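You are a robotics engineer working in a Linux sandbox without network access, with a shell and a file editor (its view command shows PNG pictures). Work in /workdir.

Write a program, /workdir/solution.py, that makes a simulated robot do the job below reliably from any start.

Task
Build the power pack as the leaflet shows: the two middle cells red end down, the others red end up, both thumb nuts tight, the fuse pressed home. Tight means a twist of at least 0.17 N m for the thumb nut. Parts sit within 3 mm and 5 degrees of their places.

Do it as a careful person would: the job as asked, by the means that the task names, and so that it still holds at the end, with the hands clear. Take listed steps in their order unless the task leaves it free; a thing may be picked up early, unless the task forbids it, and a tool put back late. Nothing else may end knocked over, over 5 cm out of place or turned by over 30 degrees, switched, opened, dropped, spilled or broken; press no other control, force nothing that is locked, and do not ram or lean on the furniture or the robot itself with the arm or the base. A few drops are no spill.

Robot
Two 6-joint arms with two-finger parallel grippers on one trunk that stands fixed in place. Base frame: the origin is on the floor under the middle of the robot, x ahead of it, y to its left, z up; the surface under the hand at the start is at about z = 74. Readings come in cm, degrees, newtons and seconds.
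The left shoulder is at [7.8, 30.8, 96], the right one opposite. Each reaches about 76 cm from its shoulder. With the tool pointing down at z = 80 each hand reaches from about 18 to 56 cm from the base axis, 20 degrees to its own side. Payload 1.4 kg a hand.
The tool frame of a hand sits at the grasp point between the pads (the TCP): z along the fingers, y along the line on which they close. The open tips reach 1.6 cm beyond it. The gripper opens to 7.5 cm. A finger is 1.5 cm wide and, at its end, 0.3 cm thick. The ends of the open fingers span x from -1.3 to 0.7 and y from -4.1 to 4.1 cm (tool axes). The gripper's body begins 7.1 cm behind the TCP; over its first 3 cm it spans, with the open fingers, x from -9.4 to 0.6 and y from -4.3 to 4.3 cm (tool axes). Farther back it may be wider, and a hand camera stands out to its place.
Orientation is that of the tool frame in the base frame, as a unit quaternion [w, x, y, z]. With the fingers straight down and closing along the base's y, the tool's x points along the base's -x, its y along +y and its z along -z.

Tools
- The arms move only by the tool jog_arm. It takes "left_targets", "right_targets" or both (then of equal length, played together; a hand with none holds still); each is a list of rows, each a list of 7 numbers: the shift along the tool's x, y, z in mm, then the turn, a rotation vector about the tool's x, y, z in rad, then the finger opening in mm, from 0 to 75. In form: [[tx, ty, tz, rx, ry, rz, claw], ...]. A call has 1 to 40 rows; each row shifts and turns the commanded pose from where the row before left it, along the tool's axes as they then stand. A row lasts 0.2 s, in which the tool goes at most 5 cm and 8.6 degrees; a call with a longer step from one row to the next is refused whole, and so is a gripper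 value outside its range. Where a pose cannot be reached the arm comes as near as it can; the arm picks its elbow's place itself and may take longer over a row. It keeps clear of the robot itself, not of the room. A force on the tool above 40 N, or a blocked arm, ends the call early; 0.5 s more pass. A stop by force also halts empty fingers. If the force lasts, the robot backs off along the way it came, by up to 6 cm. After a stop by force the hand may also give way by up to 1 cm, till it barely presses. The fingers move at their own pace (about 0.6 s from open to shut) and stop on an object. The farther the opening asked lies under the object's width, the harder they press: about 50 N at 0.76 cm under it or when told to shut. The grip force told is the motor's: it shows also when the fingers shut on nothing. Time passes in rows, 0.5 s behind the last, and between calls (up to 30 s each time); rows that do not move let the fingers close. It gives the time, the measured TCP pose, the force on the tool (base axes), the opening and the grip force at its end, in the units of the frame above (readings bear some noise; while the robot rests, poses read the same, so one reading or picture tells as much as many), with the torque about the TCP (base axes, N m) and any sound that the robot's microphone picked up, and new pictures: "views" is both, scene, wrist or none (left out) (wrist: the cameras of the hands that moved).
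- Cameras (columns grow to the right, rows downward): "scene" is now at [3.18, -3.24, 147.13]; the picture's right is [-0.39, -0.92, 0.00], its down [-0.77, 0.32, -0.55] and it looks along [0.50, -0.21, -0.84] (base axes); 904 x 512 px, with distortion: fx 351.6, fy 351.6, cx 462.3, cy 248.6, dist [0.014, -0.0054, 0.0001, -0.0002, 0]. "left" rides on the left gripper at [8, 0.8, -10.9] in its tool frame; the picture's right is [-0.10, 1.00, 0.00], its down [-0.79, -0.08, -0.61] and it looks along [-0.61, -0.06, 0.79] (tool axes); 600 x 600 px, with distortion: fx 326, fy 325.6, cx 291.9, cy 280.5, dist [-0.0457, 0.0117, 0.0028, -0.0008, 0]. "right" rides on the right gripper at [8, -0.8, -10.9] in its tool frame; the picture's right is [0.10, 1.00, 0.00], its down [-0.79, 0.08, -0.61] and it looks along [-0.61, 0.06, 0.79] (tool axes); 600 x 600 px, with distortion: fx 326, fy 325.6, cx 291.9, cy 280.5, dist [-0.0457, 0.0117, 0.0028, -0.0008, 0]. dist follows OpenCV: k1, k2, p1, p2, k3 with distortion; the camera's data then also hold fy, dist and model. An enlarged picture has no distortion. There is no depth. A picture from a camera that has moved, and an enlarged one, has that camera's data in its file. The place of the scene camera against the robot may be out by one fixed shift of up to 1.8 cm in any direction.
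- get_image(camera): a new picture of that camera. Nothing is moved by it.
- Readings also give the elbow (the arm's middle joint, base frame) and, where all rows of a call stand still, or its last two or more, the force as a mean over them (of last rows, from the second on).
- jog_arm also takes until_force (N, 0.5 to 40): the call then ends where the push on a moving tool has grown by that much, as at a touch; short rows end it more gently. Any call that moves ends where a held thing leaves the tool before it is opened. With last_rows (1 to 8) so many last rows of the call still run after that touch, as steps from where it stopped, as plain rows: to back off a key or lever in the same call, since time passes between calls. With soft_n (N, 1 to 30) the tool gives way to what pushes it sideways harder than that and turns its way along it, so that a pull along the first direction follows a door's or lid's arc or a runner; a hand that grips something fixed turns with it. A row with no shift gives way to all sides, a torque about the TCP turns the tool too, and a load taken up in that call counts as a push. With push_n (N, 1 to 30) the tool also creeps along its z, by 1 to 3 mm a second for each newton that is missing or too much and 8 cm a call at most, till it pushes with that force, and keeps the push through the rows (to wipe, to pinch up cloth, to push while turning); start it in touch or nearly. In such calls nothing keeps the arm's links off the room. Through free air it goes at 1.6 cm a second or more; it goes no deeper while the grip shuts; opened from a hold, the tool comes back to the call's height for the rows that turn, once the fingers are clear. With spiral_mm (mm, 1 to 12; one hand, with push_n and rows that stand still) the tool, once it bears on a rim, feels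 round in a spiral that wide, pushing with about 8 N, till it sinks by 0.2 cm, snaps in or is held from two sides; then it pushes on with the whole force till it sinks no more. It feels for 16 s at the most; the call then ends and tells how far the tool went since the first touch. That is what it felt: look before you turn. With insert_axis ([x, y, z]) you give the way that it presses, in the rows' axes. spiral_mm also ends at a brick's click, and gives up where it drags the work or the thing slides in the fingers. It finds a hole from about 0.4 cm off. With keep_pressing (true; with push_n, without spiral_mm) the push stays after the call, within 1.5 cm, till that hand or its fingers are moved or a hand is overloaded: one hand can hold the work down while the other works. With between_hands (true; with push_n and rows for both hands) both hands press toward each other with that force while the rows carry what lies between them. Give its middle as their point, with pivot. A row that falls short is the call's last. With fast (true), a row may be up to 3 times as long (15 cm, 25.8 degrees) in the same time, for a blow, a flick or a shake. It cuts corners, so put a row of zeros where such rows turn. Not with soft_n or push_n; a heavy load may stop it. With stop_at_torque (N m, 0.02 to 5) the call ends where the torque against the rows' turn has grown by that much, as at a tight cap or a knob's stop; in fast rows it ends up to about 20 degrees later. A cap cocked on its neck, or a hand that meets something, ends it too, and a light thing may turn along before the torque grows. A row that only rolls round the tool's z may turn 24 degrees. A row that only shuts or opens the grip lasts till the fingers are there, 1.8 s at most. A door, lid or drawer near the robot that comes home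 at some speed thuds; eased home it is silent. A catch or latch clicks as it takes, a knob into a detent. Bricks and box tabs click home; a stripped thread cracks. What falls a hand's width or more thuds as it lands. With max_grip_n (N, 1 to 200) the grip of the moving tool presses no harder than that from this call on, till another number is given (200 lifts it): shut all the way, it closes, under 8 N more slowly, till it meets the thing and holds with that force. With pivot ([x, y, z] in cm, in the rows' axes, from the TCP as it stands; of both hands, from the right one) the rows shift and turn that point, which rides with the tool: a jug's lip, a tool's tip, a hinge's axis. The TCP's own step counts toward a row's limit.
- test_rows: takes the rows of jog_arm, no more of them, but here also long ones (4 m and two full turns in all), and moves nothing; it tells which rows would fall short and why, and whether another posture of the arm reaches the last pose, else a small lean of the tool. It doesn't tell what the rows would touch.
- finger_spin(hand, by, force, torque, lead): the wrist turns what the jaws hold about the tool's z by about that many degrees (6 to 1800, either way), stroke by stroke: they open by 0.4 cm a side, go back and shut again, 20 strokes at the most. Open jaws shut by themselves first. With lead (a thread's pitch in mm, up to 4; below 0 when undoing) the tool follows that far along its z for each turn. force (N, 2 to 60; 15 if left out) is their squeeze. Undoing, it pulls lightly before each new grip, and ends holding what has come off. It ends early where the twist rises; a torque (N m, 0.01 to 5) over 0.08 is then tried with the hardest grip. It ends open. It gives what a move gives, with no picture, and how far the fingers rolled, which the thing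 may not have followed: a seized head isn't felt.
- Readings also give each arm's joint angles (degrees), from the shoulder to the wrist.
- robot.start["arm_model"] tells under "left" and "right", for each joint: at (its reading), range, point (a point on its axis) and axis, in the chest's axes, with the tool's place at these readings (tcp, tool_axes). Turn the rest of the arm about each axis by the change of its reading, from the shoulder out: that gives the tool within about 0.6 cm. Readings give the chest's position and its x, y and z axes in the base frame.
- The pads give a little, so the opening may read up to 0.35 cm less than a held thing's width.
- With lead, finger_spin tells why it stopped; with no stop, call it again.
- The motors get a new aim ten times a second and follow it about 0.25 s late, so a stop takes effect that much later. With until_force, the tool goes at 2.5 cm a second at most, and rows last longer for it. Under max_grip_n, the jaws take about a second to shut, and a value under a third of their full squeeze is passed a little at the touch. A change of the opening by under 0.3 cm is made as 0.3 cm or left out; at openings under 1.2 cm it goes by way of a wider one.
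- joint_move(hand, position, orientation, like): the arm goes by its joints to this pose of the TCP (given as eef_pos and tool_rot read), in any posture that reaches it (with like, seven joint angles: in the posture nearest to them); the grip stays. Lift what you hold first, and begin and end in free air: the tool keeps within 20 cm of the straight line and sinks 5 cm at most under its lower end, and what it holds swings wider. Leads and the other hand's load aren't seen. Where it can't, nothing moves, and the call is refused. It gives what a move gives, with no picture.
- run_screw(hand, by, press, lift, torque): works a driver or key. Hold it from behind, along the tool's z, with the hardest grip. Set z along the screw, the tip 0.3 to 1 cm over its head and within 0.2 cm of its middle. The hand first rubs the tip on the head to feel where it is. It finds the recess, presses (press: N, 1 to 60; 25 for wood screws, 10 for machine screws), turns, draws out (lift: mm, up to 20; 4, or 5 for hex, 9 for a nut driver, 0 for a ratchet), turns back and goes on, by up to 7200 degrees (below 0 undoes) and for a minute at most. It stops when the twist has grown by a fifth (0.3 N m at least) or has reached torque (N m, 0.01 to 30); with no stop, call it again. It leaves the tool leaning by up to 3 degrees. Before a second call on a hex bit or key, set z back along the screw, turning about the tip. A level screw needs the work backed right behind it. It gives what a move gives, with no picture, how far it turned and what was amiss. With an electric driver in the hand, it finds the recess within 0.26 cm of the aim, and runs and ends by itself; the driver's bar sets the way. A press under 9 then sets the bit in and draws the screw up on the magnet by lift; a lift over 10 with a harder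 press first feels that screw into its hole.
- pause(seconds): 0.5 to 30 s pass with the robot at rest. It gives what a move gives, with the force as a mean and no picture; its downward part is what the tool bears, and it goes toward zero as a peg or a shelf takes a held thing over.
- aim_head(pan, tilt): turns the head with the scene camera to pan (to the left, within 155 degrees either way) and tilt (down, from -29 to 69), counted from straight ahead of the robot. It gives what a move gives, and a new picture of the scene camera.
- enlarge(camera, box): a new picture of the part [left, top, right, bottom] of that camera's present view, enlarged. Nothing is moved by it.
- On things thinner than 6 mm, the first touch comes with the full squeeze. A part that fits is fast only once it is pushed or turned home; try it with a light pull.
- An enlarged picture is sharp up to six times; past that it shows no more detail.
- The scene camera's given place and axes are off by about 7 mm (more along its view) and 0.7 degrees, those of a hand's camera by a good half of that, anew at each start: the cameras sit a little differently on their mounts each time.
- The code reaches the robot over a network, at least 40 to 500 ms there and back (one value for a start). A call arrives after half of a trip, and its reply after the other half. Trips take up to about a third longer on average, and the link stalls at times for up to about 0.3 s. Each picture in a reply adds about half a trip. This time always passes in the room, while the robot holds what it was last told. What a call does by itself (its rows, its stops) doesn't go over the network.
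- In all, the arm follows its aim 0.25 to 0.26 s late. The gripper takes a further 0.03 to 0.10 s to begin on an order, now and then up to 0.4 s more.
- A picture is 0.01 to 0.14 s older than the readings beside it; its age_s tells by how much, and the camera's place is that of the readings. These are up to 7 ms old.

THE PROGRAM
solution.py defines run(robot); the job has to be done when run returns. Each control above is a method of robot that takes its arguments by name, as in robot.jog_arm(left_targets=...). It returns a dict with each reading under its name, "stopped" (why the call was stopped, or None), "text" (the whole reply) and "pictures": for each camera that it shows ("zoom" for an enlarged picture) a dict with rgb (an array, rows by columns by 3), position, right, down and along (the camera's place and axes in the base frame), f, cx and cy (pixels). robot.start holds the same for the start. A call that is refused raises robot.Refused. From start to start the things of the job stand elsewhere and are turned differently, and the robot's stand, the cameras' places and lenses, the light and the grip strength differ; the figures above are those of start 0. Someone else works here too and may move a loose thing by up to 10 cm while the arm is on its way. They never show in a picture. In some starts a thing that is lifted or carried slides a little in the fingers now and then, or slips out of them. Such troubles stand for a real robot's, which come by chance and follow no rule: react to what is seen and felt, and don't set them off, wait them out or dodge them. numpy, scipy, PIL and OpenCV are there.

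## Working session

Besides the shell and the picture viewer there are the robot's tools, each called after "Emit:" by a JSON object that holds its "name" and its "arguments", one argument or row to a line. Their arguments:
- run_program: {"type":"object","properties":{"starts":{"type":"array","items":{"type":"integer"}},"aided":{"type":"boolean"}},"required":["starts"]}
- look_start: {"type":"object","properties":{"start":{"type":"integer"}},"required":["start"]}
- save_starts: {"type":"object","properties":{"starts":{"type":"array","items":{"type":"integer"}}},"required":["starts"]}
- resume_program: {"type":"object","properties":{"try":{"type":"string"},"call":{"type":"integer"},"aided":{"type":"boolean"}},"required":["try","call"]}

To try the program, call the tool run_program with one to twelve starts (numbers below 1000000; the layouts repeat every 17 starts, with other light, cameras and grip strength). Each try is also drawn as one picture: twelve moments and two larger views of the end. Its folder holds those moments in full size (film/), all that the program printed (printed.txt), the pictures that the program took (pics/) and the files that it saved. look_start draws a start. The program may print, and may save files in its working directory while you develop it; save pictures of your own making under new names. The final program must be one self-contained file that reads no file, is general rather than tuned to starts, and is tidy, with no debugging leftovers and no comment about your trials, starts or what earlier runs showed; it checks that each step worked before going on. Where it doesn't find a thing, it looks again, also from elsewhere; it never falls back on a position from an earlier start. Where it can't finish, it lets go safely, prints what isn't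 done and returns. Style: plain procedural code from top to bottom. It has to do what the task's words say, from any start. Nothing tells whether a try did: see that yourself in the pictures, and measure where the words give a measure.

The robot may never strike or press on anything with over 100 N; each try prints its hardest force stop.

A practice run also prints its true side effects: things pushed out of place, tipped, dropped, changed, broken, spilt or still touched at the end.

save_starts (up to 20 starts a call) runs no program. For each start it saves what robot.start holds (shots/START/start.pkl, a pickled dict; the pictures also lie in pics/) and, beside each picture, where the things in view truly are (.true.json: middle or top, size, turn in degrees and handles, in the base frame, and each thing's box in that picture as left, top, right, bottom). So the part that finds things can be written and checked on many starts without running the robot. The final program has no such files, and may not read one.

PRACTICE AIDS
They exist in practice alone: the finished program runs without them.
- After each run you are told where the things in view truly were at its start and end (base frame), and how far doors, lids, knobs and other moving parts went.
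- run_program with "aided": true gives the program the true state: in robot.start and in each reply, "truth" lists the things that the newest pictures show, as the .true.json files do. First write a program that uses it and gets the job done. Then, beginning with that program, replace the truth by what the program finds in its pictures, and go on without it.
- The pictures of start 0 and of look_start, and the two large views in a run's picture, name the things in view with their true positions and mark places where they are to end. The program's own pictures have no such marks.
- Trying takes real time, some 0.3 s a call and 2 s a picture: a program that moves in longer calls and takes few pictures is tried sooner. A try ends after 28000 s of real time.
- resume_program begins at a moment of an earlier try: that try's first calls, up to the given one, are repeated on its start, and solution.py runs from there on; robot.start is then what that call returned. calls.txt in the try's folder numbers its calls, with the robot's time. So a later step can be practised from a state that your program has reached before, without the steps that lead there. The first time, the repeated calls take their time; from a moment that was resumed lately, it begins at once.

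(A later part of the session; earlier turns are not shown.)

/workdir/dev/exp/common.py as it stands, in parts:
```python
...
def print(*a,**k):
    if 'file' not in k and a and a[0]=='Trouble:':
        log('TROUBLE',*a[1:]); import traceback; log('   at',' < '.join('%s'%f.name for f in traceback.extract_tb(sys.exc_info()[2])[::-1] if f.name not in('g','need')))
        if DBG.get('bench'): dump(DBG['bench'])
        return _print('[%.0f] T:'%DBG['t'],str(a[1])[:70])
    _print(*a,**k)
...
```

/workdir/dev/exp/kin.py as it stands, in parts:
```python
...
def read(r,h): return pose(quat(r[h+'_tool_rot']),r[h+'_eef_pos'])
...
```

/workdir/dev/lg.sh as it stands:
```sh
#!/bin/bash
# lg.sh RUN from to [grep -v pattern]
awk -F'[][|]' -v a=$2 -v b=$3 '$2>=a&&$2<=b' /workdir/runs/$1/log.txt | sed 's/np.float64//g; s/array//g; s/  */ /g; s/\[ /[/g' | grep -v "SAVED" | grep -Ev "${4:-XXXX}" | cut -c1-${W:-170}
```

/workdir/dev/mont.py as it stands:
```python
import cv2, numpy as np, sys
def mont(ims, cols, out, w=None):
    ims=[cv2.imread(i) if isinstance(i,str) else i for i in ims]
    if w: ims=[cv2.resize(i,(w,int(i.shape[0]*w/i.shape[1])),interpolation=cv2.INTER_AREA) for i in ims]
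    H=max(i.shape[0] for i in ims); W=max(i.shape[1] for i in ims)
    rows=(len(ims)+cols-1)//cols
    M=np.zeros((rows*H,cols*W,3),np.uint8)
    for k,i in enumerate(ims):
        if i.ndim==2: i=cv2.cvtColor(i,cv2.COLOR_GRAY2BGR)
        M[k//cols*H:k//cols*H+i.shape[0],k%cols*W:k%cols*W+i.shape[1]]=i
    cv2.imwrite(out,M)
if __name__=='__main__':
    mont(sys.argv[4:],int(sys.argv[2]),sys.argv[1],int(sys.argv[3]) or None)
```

Emit:
{"name": "run_program", "arguments": {
  "starts": [11,12],
  "aided": true
}}

```text
start 11: the program ran to its end; ended at 3282 s after 1341 calls; force stops 0; side effects: bp fuse on the floor; picture: runs/045_start11/film.png
truly, at the start (base frame, cm): pack base middle [55.7, 0.2, 78.9], turned -167.0 degrees; cell middle [64.0, 22.8, 77.2], turned -36.0 degrees; cell middle [57.3, 16.6, 77.6], turned -98.0 degrees; cell middle [56.6, 12.0, 77.6], turned -98.0 degrees; cell middle [52.6, 21.9, 77.6], turned -98.0 degrees; cell middle [51.9, 17.3, 77.6], turned -98.0 degrees; cell middle [37.3, -0.4, 77.2], turned 151.0 degrees; spacer frame middle [40.7, 14.6, 74.4], turned -93.0 degrees; wide contact cap middle [44.6, -20.4, 74.6], turned 151.0 degrees; narrow contact cap middle [61.6, -13.4, 74.6], turned 8.0 degrees; protection board middle [43.7, -32.9, 75.4], turned -72.0 degrees; thumb nut middle [33.7, -24.3, 74.7], turned 82.0 degrees; thumb nut middle [38.2, -6.4, 74.7], turned -63.0 degrees; fuse middle [48.3, -16.4, 74.4], turned 114.0 degrees; blue plug middle [38.1, 41.5, 74.6], turned -90.0 degrees; white plug middle [37.9, 37.0, 74.6], turned -90.0 degrees
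truly, at the end (base frame, cm): pack base middle [40.6, -13.6, 78.9], turned -98.0 degrees; cell middle [42.7, -11.1, 78.5], turned -97.0 degrees; cell middle [39.0, -13.3, 78.5], turned -57.0 degrees; cell middle [39.3, -10.6, 78.5], turned -56.0 degrees; cell middle [42.4, -13.8, 78.5], turned 50.0 degrees; cell middle [64.0, -13.4, 74.9], turned 159.0 degrees; cell middle [41.9, -16.4, 78.5], turned 178.0 degrees; spacer frame middle [40.7, 14.6, 74.4], turned -93.0 degrees; wide contact cap middle [35.1, -31.3, 74.6], turned -1.0 degrees; narrow contact cap middle [65.7, -16.6, 74.6], turned -21.0 degrees; protection board middle [43.7, -32.9, 75.4], turned -72.0 degrees; thumb nut middle [33.7, -24.3, 74.7], turned 82.0 degrees; thumb nut middle [34.2, 3.3, 74.7], turned 81.0 degrees; blue plug middle [38.1, 41.5, 74.6], turned -90.0 degrees; white plug middle [37.9, 37.0, 74.6], turned -90.0 degrees; purple plug middle [38.1, 32.5, 74.5], turned -90.0 degrees
[272] INJECT fly cell row 5 of 36 [37.9 -7.4 96.2]
[273] T: something has slipped out of the right hand
[643] INJECT near cell row 15 of 25 [ 39.4 -14.2  96.2]
[644] T: something has slipped out of the right hand
[986] INJECT near cell row 16 of 20 [ 42.5 -10.8  89. ]
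[987] T: something has slipped out of the left hand
[1291] T: the cell is not where it was
[1580] INJECT near cell row 15 of 22 [ 39.  -11.8  89.2]
[1581] T: something has slipped out of the right hand
[1936] T: the fingers do not get round the cell
[2201] INJECT down cell row 4 of 10 [ 41.9 -16.9  83.9]
[2203] T: something has slipped out of the right hand
[2439] T: no cell can be picked up
[2646] T: no cell can be picked up
[2855] T: no cell can be picked up
[3063] T: no cell can be picked up
[3273] T: no cell can be picked up
Not done: fit the outer cell 3, fit the outer cell 4, fit the spacer frame, fit the wide cap, fit the narrow cap, fit the board, fit the thumb nut 1, tighten the thumb nut 1, fit the thumb nut 2, tighten the thumb nut 2, fit the fuse

start 12: the program ran to its end; ended at 334 s after 156 calls; force stops 0; side effects: none; picture: runs/045_start12/film.png
truly, at the start (base frame, cm): pack base middle [46.6, -2.9, 78.9], turned -95.0 degrees; cell middle [59.2, 20.4, 77.2], turned -17.0 degrees; cell middle [50.8, 16.9, 77.6], turned -60.0 degrees; cell middle [58.1, 2.8, 77.2], turned -175.0 degrees; cell middle [43.8, 18.3, 77.6], turned -60.0 degrees; cell middle [46.1, 14.3, 77.6], turned -60.0 degrees; cell middle [35.0, 3.2, 77.2], turned -18.0 degrees; spacer frame middle [33.0, 17.9, 74.4], turned -99.0 degrees; wide contact cap middle [36.8, -23.0, 74.6], turned -159.0 degrees; narrow contact cap middle [57.3, -2.8, 74.6], turned 3.0 degrees; protection board middle [50.8, -23.0, 75.9], turned 164.0 degrees; thumb nut middle [30.7, -12.0, 74.7], turned 113.0 degrees; thumb nut middle [35.8, -13.3, 74.7], turned 83.0 degrees; fuse middle [39.6, -35.6, 74.4], turned -25.0 degrees; blue plug middle [33.1, 41.5, 74.6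], turned -90.0 degrees; white plug middle [32.9, 37.0, 74.6], turned -90.0 degrees
truly, at the end (base frame, cm): pack base middle [39.1, -8.9, 78.9], turned -140.0 degrees; cell middle [59.2, 20.4, 77.2], turned -17.0 degrees; cell middle [50.8, 16.9, 77.6], turned -60.0 degrees; cell middle [58.1, 2.8, 77.2], turned -175.0 degrees; cell middle [43.8, 18.3, 77.6], turned -60.0 degrees; cell middle [46.1, 14.3, 77.6], turned -60.0 degrees; cell middle [38.6, -9.0, 77.4], turned -74.0 degrees; spacer frame middle [33.0, 17.9, 74.4], turned -99.0 degrees; wide contact cap middle [36.8, -23.0, 74.6], turned -159.0 degrees; narrow contact cap middle [57.3, -2.8, 74.6], turned 3.0 degrees; protection board middle [50.8, -23.0, 75.9], turned 164.0 degrees; thumb nut middle [29.5, 0.4, 74.7], turned 128.0 degrees; thumb nut middle [30.4, 6.1, 74.7], turned 96.0 degrees; fuse middle [39.6, -35.6, 74.4], turned -25.0 degrees; blue plug middle [33.1, 41.5, 74.6], turned -90.0 degrees; white plug middle [32.9, 37.0, 74.6], turned -90.0 degrees
[242] INJECT fly cell row 19 of 26 [40.3 -9.3 89.3]
[244] T: something has slipped out of the left hand
[267] T: no cell can be picked up
[284] T: no cell can be picked up
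[293] T: no cell can be picked up
[304] T: no cell can be picked up
[316] T: no cell can be picked up
[326] T: no cell can be picked up
Not done: fit the middle cell 1, fit the middle cell 2, fit the outer cell 1, fit the outer cell 2, fit the outer cell 3, fit the outer cell 4, fit the spacer frame, fit the wide cap, fit the narrow cap, fit the board, fit the thumb nut 1, tighten the thumb nut 1, fit the thumb nut 2, tighten the thumb nut 2, fit the fuse
```

```bash
cd /workdir/dev; W=190 ./lg.sh 045_start11 100 1100 'renew|locate .* True|pack score|hold |found \[\]|ENTER|SINK|SAVED|> ' | head -120; W=190 ./lg.sh 045_start12 100 130 'renew|locate .* True'
```

```text
[100|273] TROUBLE something has slipped out of the right hand
[100|273] at drive < move < fly < travel < bring < place_part < seat_part < persist
[111|285] locate fuse False [0.04, 0.05, 0.02] moved [0. 0. 0.] turn [0. 0. 0.] at [35.29 -0.73 74.61]
[114|293] found [('cell', [35.5, -8.8, 74.6])] missing ['fuse']
[115|293] SEEK fuse near [28.4 21.9 76. ] score 0.00 cpu 4 TRUE []
[122|312] SEEK fuse near [26.4 29.2 76. ] score 0.00 cpu 4 TRUE []
[130|334] SEEK fuse near [23.8 -12. 76. ] score 0.00 cpu 5 TRUE []
[131|334] SEEK fuse near [25.8 -17.5 76. ] score 0.00 cpu 4 TRUE []
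[138|355] SEEK fuse near [23. -15.6 76. ] score 0.00 cpu 4 TRUE []
[139|355] SEEK fuse near [25.6 -21.2 76. ] score 0.00 cpu 5 TRUE []
[144|377] SEEK fuse near [27.1 -21.4 76. ] score 0.27 [25.3 -21.3 76. ] up [-0.51 0.41 0.76] cpu 5 TRUE []
[145|377] SEEK fuse near [25.1 -21.5 76. ] score 0.49 [24.3 -22.7 74.5] up [0.77 0.63 0.12] cpu 5 TRUE []
[168|438] SEEK fuse near [22.3 -36.3 76. ] score 0.00 cpu 5 TRUE []
[169|438] SEEK fuse near [23.7 -37.7 76. ] score 0.00 cpu 5 TRUE []
[174|457] SEEK fuse near [28.4 30. 76. ] score 0.00 cpu 4 TRUE []
[178|467] SEEK fuse near [23.9 51. 76. ] score 0.00 cpu 5 TRUE []
[179|467] SEEK fuse near [24.4 3.5 76. ] score 0.00 cpu 4 TRUE []
[198|521] grasp left cell lean -10 miss [0.08 0. 0.07 0.23 -0.05 0.31] w 1.69 q [-0. 51. 75. 54. 10. -95.]
[210|547] grasp right cell lean 20 miss [-0.02 0.14 -0.05 -0.03 -0.41 -1.05] w 1.69 q [13. 24. 119. 18. -70. 81.]
[223|579] SEAT cell [-0. 0.03 0.05] tilt 0.7 [0.82, 0.85]
[223|579] == seat_part middle cell 2
[230|597] grasp left cell lean 10 miss [0.03 -0.14 0.12 0.06 0.24 0.05] w 1.69 q [-15. 54. 65. 53. 5. 32.]
[243|626] grasp right cell lean -10 miss [-0.36 -0.08 0.09 -0.53 -0.43 -0.56] w 1.69 q [17. 11. 152. -66. -68. -35.]
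[247|640] TEXT heard: thud
[247|640] SOUND thud
[249|643] INJECT near cell row 15 of 25 [39.4 -14.2 96.2]
[250|644] TROUBLE something has slipped out of the right hand
[250|644] at drive < move < fly < travel < bring < place_part < seat_part < persist
[261|656] locate narrow cap False [0.02, 0.0, 0.0] moved [0. 0. 0.] turn [0. 0. 0.] at [62.42 -12.98 73.98]
[264|665] found [('narrow cap', [66.4, -16.3, 74.5]), ('cell', [43.5, -35.5, 74.9])] missing ['fuse']
[271|679] SEEK fuse near [24.3 -14.1 76. ] score 0.00 cpu 4 TRUE []
[272|679] SEEK fuse near [24.9 -17.6 76. ] score 0.00 cpu 4 TRUE []
[276|694] SEEK fuse near [28.9 12.7 76. ] score 0.00 cpu 3 TRUE []
[280|702] SEEK fuse near [26.6 28.7 76. ] score 0.00 cpu 4 TRUE []
[287|718] SEEK fuse near [29.4 8.5 76. ] score 0.43 [29.4 10. 76.1] up [-0.11 -0.36 0.93] cpu 4 TRUE []
[294|737] SEEK fuse near [22.4 -11.5 76. ] score 0.00 cpu 4 TRUE []
[295|737] SEEK fuse near [23.5 -16.2 76. ] score 0.00 cpu 4 TRUE []
[300|757] SEEK fuse near [27.2 -21.4 76. ] score 0.00 cpu 4 TRUE []
[301|757] SEEK fuse near [23.7 -21.4 76. ] score 0.41 [23.7 -21.1 76.2] up [-0.51 0.4 0.76] cpu 4 TRUE []
[320|810] SEEK fuse near [29.1 -18. 76. ] score 0.44 [29.4 -18.3 75.3] up [-0.33 0.94 -0.06] cpu 4 TRUE []
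[324|820] SEEK fuse near [23.6 -37.4 76. ] score 0.00 cpu 4 TRUE []
[325|820] SEEK fuse near [27.8 -40.7 76. ] score 0.00 cpu 4 TRUE []
[330|838] SEEK fuse near [28.3 29.9 76. ] score 0.00 cpu 3 TRUE []
[334|848] SEEK fuse near [23.7 50.7 76. ] score 0.00 cpu 4 TRUE []
[335|848] SEEK fuse near [24.2 3.3 76. ] score 0.00 cpu 4 TRUE []
[359|907] grasp left cell lean -10 miss [-0.04 0.06 0.33 0.03 -0.13 -0.04] w 1.69 q [-7. 66. 45. 67. 8. -100.]
[368|929] grasp right cell lean 20 miss [-0.18 0.04 -0.08 0.05 -0.53 -0.3 ] w 1.69 q [13. 23. 119. 17. -69. 81.]
[381|959] SEAT cell [-0.02 -0.03 0.08] tilt 0.2 [0.77, 0.92]
[381|959] == seat_part outer cell 1
[387|975] grasp left cell lean 30 miss [0.16 0.03 0.18 -0.13 0.18 0.25] w 1.69 q [-22. 55. 65. 39. -18. -40.]
[393|986] INJECT near cell row 16 of 20 [42.5 -10.8 89. ]
[394|987] TROUBLE something has slipped out of the left hand
[394|987] at drive < move < fly < travel < bring < place_part < seat_part < persist
[409|1010] found [('cell', [49.4, -17.8, 74.9])] missing ['fuse']
[410|1010] SEEK fuse near [26.1 -15.7 76. ] score 0.00 cpu 4 TRUE []
[411|1010] SEEK fuse near [24.5 -9.8 76. ] score 0.00 cpu 5 TRUE []
[418|1032] SEEK fuse near [26.7 29.8 76. ] score 0.00 cpu 4 TRUE []
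[425|1051] SEEK fuse near [25.5 -16.9 76. ] score 0.00 cpu 4 TRUE []
[426|1051] SEEK fuse near [26. -12.9 76. ] score 0.00 cpu 4 TRUE []
[430|1066] SEEK fuse near [29.3 11.9 76. ] score 0.52 [29.4 10.7 76. ] up [-0.05 -0.92 0.4 ] cpu 4 TRUE []
[434|1076] SEEK fuse near [27. -24.9 76. ] score 0.54 [28.2 -25.9 74.8] up [0.72 0.63 -0.29] cpu 4 TRUE []
[435|1076] SEEK fuse near [24.1 -17.7 76. ] score 0.00 cpu 4 TRUE []
[441|1098] SEEK fuse near [24.3 -21.5 76. ] score 0.45 [23.3 -21.1 76. ] up [-0.18 0.4 0.9 ] cpu 5 TRUE []
[442|1098] SEEK fuse near [26.8 -21.2 76. ] score 0.00 cpu 5 TRUE []
[464|1156] SEEK fuse near [28.9 -16.7 76. ] score 0.48 [29.1 -17.5 76.6] up [-0.21 0.55 0.81] cpu 5 TRUE []
[468|1167] SEEK fuse near [23.8 -37.7 76. ] score 0.44 [22.9 -37.3 76.2] up [0.13 -0.09 0.99] cpu 5 TRUE []
[469|1167] SEEK fuse near [28.6 -41.4 76. ] score 0.00 cpu 4 TRUE []
[474|1186] SEEK fuse near [28.5 30.5 76. ] score 0.35 [28.4 30.4 75.7] up [-0.36 -0.93 0.09] cpu 4 TRUE []
[478|1197] SEEK fuse near [23.6 51. 76. ] score 0.00 cpu 5 TRUE []
[479|1197] SEEK fuse near [24.1 3.6 76. ] score 0.00 cpu 4 TRUE []
[502|1256] grasp left cell lean 30 miss [-0.36 -0.03 -0.08 0.16 -0.66 -0.02] w 1.72 q [-7. 63. 53. 36. -0. -0.]
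[515|1278] SEAT cell [-0.11 -0.09 -0.16] tilt 3.7 [0.69, 0.69, 0.83, 0.84]
[515|1278] == seat_part outer cell 2
[520|1291] locate cell False [0.0, 0.0, 0.0, 0.0] moved [0. 0. 0.] turn [0. 0. 0.] at [52.23 -19.51 74.93]
[520|1291] TROUBLE the cell is not where it was
[520|1291] at find_again < pick_up < take < fetch < place_part < seat_part < persist
[531|1304] locate cell False [0.09, 0.04, 0.2] moved [0. 0. 0.] turn [0. 0. 0.] at [42.47 -32.39 74.92]
[535|1310] SEEK cell near [62.3 -12.4 76. ] score 0.27 [64.7 -11.1 75.6] up [-0.91 -0.38 0.15] cpu 4 TRUE [[64.0, -13.4, 74.9]]
[536|1310] SEEK fuse near [29.9 -38.4 76. ] score 0.41 [28.8 -38.2 75.8] up [-0.09 -0.08 0.99] cpu 5 TRUE []
[539|1329] found [('cell', [42.0, -2.1, 74.9])] missing ['cell', 'fuse']
[543|1337] SEEK cell near [43.6 -2.6 76. ] score 0.80 [43.6 -4.1 76.3] up [0.29 0.87 -0.41] cpu 4 TRUE [[42.7, -11.1, 78.5], [43.5, -4.6, 75.7]]
[544|1337] SEEK fuse near [26.6 30.2 76. ] score 0.00 cpu 4 TRUE []
[558|1376] SEEK fuse near [27.1 -24.9 76. ] score 0.34 [26.8 -23.8 75.2] up [0.95 0.31 -0.02] cpu 4 TRUE []
[559|1376] SEEK fuse near [23.5 -16.6 76. ] score 0.25 [23.9 -16.8 76. ] up [-0.26 0.74 0.62] cpu 4 TRUE []
[564|1397] SEEK fuse near [27.2 -21.5 76. ] score 0.00 cpu 5 TRUE []
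[565|1397] SEEK fuse near [23.7 -21.1 76. ] score 0.38 [24. -21.5 75. ] up [-0.09 0.38 0.92] cpu 5 TRUE []
[587|1458] SEEK fuse near [25. -38.5 76. ] score 0.27 [22.8 -36.7 76.1] up [-0.15 -0.11 0.98] cpu 5 TRUE []
[588|1458] SEEK fuse near [28.5 -43.2 76. ] score 0.27 [28.2 -40.5 76.2] up [-0.94 0.34 0.02] cpu 4 TRUE []
[593|1477] SEEK fuse near [28.5 29.5 76. ] score 0.00 cpu 4 TRUE []
[597|1487] SEEK fuse near [23.7 50.9 76. ] score 0.00 cpu 5 TRUE []
[598|1487] SEEK fuse near [24.1 3.3 76. ] score 0.00 cpu 4 TRUE []
[615|1535] locate cell False [0.0, 0.0, 0.01, 0.0] moved [0. 0. 0.] turn [0. 0. 0.] at [42.75 1.12 74.9 ]
[618|1542] grasp left cell lean 0 miss [0.17 -0.04 0.06 0.11 0.12 0.15] w 1.69 q [-34. 61. 66. 50. 18. -114.]
[628|1564] grasp right cell lean 20 miss [-0.04 0. 0.04 0.11 -0.02 -0.12] w 1.69 q [28. 13. 118. 21. -22. 61.]
[634|1580] INJECT near cell row 15 of 22 [39. -11.8 89.2]
[635|1581] TROUBLE something has slipped out of the right hand
[635|1581] at drive < move < fly < travel < bring < place_part < seat_part < persist
[647|1595] locate cell False [0.08, 0.0, 0.0, 0.0] moved [0. 0. 0.] turn [0. 0. 0.] at [42.75 1.12 74.9 ]
[651|1603] SEEK cell near [37.4 -11.9 76. ] score 0.84 [35.2 -11.6 76.4] up [-0.98 0.07 0.18] cpu 4 TRUE [[42.7, -11.1, 78.5], [39.0, -13.3, 78.5], [34.4, -11.8, 76.7], [42.4, -13.8, 78.5], 
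[652|1603] SEEK cell near [32.9 -11.5 76. ] score 0.53 [34.2 -9.5 77. ] up [0.18 -0.42 -0.89] cpu 4 TRUE [[39.0, -13.3, 78.5], [34.4, -11.8, 76.7], [34.1, -8.9, 74.9]]
[653|1603] SEEK cell near [63.6 -11.6 76. ] score 0.78 [65.4 -12.7 74.5] up [0.34 0.94 0.01] cpu 4 TRUE [[64.0, -13.4, 74.9]]
[654|1603] SEEK fuse near [29.4 19.4 76. ] score 0.40 [29.4 17.4 76. ] up [-0.15 -0.01 0.99] cpu 3 TRUE []
[662|1634] SEEK fuse near [26.4 29.6 76. ] score 0.00 cpu 3 TRUE []
[672|1654] SEEK fuse near [55.3 -25. 76. ] score 0.39 [55.7 -25.1 76. ] up [-0.82 -0.32 0.48] cpu 4 TRUE []
[676|1667] SEEK fuse near [26.4 -22.7 76. ] score 0.37 [24.9 -18.4 75.2] up [0.89 -0.27 0.38] cpu 3 TRUE []
[677|1667] SEEK fuse near [22.7 -14.5 76. ] score 0.00 cpu 3 TRUE []
[682|1686] SEEK fuse near [24. -21.7 76. ] score 0.37 [24.2 -21.8 74.7] up [-0.02 0.35 0.94] cpu 4 TRUE []
[683|1686] SEEK fuse near [25.1 -21.6 76. ] score 0.33 [24. -21.7 75.4] up [0.82 0.25 0.52] cpu 4 TRUE []
[705|1745] SEEK fuse near [25.9 -38.8 76. ] score 0.00 cpu 4 TRUE []
[706|1745] SEEK fuse near [22.1 -36.5 76. ] score 0.00 cpu 4 TRUE []
[711|1762] SEEK fuse near [28.4 31.8 76. ] score 0.00 cpu 3 TRUE []
[712|1762] SEEK fuse near [28.2 27.5 76. ] score 0.36 [28.4 31. 75.6] up [-0.35 -0.93 0.07] cpu 3 TRUE []
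[716|1775] SEEK fuse near [23.8 50.9 76. ] score 0.00 cpu 4 TRUE []
[717|1775] SEEK fuse near [24.1 3.3 76. ] score 0.00 cpu 4 TRUE []
[739|1831] grasp right cell lean 20 miss [-0.22 0.16 -0.11 0.05 0.02 0.05] w 1.72 q [35. 32. 113. 33. 11. 38.]
[753|1866] grasp left cell lean 0 miss [-0.17 -0.28 0.02 0.5 -0.54 0.13] w 1.69 q [-33. 60. 65. 54. -0. -48.]
[764|1888] grasp right cell lean 10 miss [-0.02 -0.07 0.01 0.11 0.19 0.03] w 1.71 q [76. -3. 138. 11. 30. -75.]
[777|1914] SEAT cell [0.03 0.01 -0.31] tilt 2.8 [0.72, 0.82]
[777|1914] == seat_part outer cell 3
[784|1936] grasp left cell lean 0 miss [-0.1 -0.07 0.52 -0.21 -0.07 -0.04] w 3.21 q [-62. 61. 64. 45. -11. 34.]
[101|258] found [] missing ['cell']
[104|267] found [] missing ['cell']
[105|267] SEEK cell near [38.5 -9.2 76. ] score 0.81 [38.2 -9.2 76.8] up [-0.96 -0.27 -0.04] cpu 4 TRUE [[38.6, -9.0, 77.4]]
[105|267] TROUBLE no cell can be picked up
[105|267] at take < fetch < place_part < seat_part < persist
[105|267] > clear_hands
[111|282] > survey
[116|284] found [] missing []
[116|284] TROUBLE no cell can be picked up
[116|284] at take < fetch < place_part < seat_part < persist
[116|284] > clear_hands
[120|292] > survey
[125|293] found [] missing []
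[125|293] TROUBLE no cell can be picked up
[125|293] at take < fetch < place_part < seat_part < persist
[125|293] > clear_hands
[129|303] > survey
```

View /workdir/runs/045_start11/film.png

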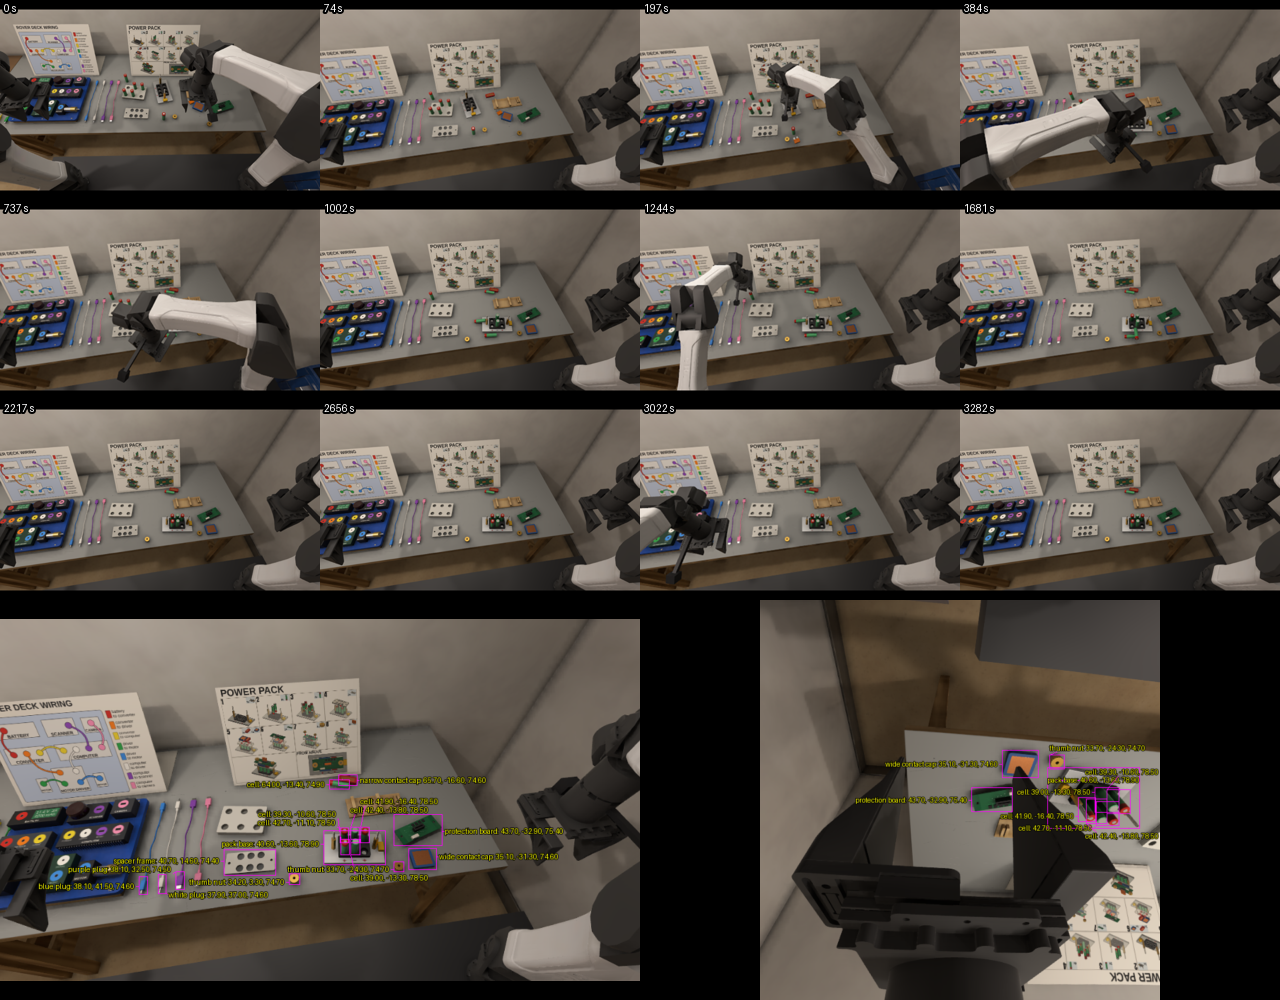

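```bash
cd /workdir/dev; ls ../runs/045_start12/d*_10[0-9].jpg; python3 - <<'E'
import glob,sys
sys.path.insert(0,'/workdir/dev')
from mont import mont
import inspect; print(inspect.getsource(mont)); print(open('show.py').read())
E
ls ../runs/045_start11/d*_{114,264,409,535,543,651,653}.jpg; grep -A3 -B6 "left the tool" ../runs/040_start37/log.txt | cut -c1-200; W=190 ./lg.sh 045_start11 776 960 'renew|locate .* True|pack score|hold |found \[\]|ENTER|SINK|SAVED|> |SEEK fuse'
```

```text
../runs/045_start12/d013_101.jpg
../runs/045_start12/d014_104.jpg
../runs/045_start12/d015_105.jpg
def mont(ims, cols, out, w=None):
    ims=[cv2.imread(i) if isinstance(i,str) else i for i in ims]
    if w: ims=[cv2.resize(i,(w,int(i.shape[0]*w/i.shape[1])),interpolation=cv2.INTER_AREA) for i in ims]
    H=max(i.shape[0] for i in ims); W=max(i.shape[1] for i in ims)
    rows=(len(ims)+cols-1)//cols
    M=np.zeros((rows*H,cols*W,3),np.uint8)
    for k,i in enumerate(ims):
        if i.ndim==2: i=cv2.cvtColor(i,cv2.COLOR_GRAY2BGR)
        M[k//cols*H:k//cols*H+i.shape[0],k%cols*W:k%cols*W+i.shape[1]]=i
    cv2.imwrite(out,M)

import sys,glob,cv2
sys.path.insert(0,'/workdir/dev')
from mont import mont
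run=sorted(glob.glob('/workdir/runs/*%s*'%sys.argv[1]))[-1]
fs=[]
for a in sys.argv[2:]:
    if a.isdigit(): fs+=glob.glob(run+'/d%03d_*.jpg'%int(a))
    elif '-' in a and a.replace('-','').isdigit(): 
        x,y=map(int,a.split('-')); fs+=[f for k in range(x,y+1) for f in glob.glob(run+'/d%03d_*.jpg'%k)]
    else: fs+=sorted(glob.glob(run+'/'+a))
print([f.split('/')[-1] for f in fs])
n=len(fs); cols=1 if n==1 else 2 if n<=4 else 3 if n<=9 else 4
mont([cv2.imread(f) for f in fs],cols,'/workdir/dev/a.png',{1:800,2:560,3:430,4:350}[cols])

../runs/045_start11/d017_114.jpg
../runs/045_start11/d060_264.jpg
../runs/045_start11/d106_409.jpg
../runs/045_start11/d150_535.jpg
../runs/045_start11/d154_543.jpg
../runs/045_start11/d187_651.jpg
../runs/045_start11/d189_653.jpg
[64|183]  SEAT cell [-0.01  0.03  0.06] tilt 0.8 [0.86, 0.98]
[64|183] SAVED s2 call 64
[64|183] == seat_part middle cell 2
[64|183] > pick_up cell right
[66|188]   locate cell True [0.95] moved [-0.04 -0.17 -0.31] turn [-0.34  0.76  3.45] at [ 27.12 -17.07  73.88]
[68|192]   grasp right cell lean -10 miss [-0.08 -0.   -0.1  -0.08 -0.34 -0.3 ] w 1.7 q [ 25.  28. 117.  46.  -4.  23.]
[69|195] STOP jog_arm stopped in row 6 (right hand): the held thing left the tool; the commanded pose is now the measured one
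[70|196] TROUBLE the right hand was stopped: stopped in row 6 (right hand): the held thing left the tool; the commanded pose is now the measured one
[70|196]    at move < glide < pick_up < fetch < seat_part < persist
[70|196] SAVED t70 call 70
[70|196] > clear_hands
[777|1914] SEAT cell [0.03 0.01 -0.31] tilt 2.8 [0.72, 0.82]
[777|1914] == seat_part outer cell 3
[784|1936] grasp left cell lean 0 miss [-0.1 -0.07 0.52 -0.21 -0.07 -0.04] w 3.21 q [-62. 61. 64. 45. -11. 34.]
[784|1936] TROUBLE the fingers do not get round the cell
[784|1936] at grasp < grasp < pick_up < take < fetch < place_part < seat_part < persist
[877|2159] grasp left cell lean 20 miss [-0.07 0.15 0.11 -0.15 -0.02 -0. ] w 1.69 q [-52. 51. 83. 30. 15. 40.]
[886|2181] grasp right cell lean 10 miss [0.02 -0.02 0.11 -0.18 0.32 -0.16] w 1.69 q [79. 14. 115. 38. 44. -66.]
[895|2201] INJECT down cell row 4 of 10 [41.9 -16.9 83.9]
[896|2203] TROUBLE something has slipped out of the right hand
[896|2203] at drive < move < glide < enter < enter < place_part < seat_part < persist
[911|2225] found [('cell', [64.2, -12.6, 74.8])] missing ['fuse']
```

```bash
cd /workdir/dev; python3 - <<'E'
from mont import mont
import glob
fs=sorted(glob.glob('../runs/045_start12/d01[345]_*.jpg'))+['../runs/045_start11/'+f for f in 'd017_114.jpg d106_409.jpg d150_535.jpg d154_543.jpg d187_651.jpg d189_653.jpg'.split()]
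mont(fs,3,'a.png',430)
E
```

```text
(no output)
```

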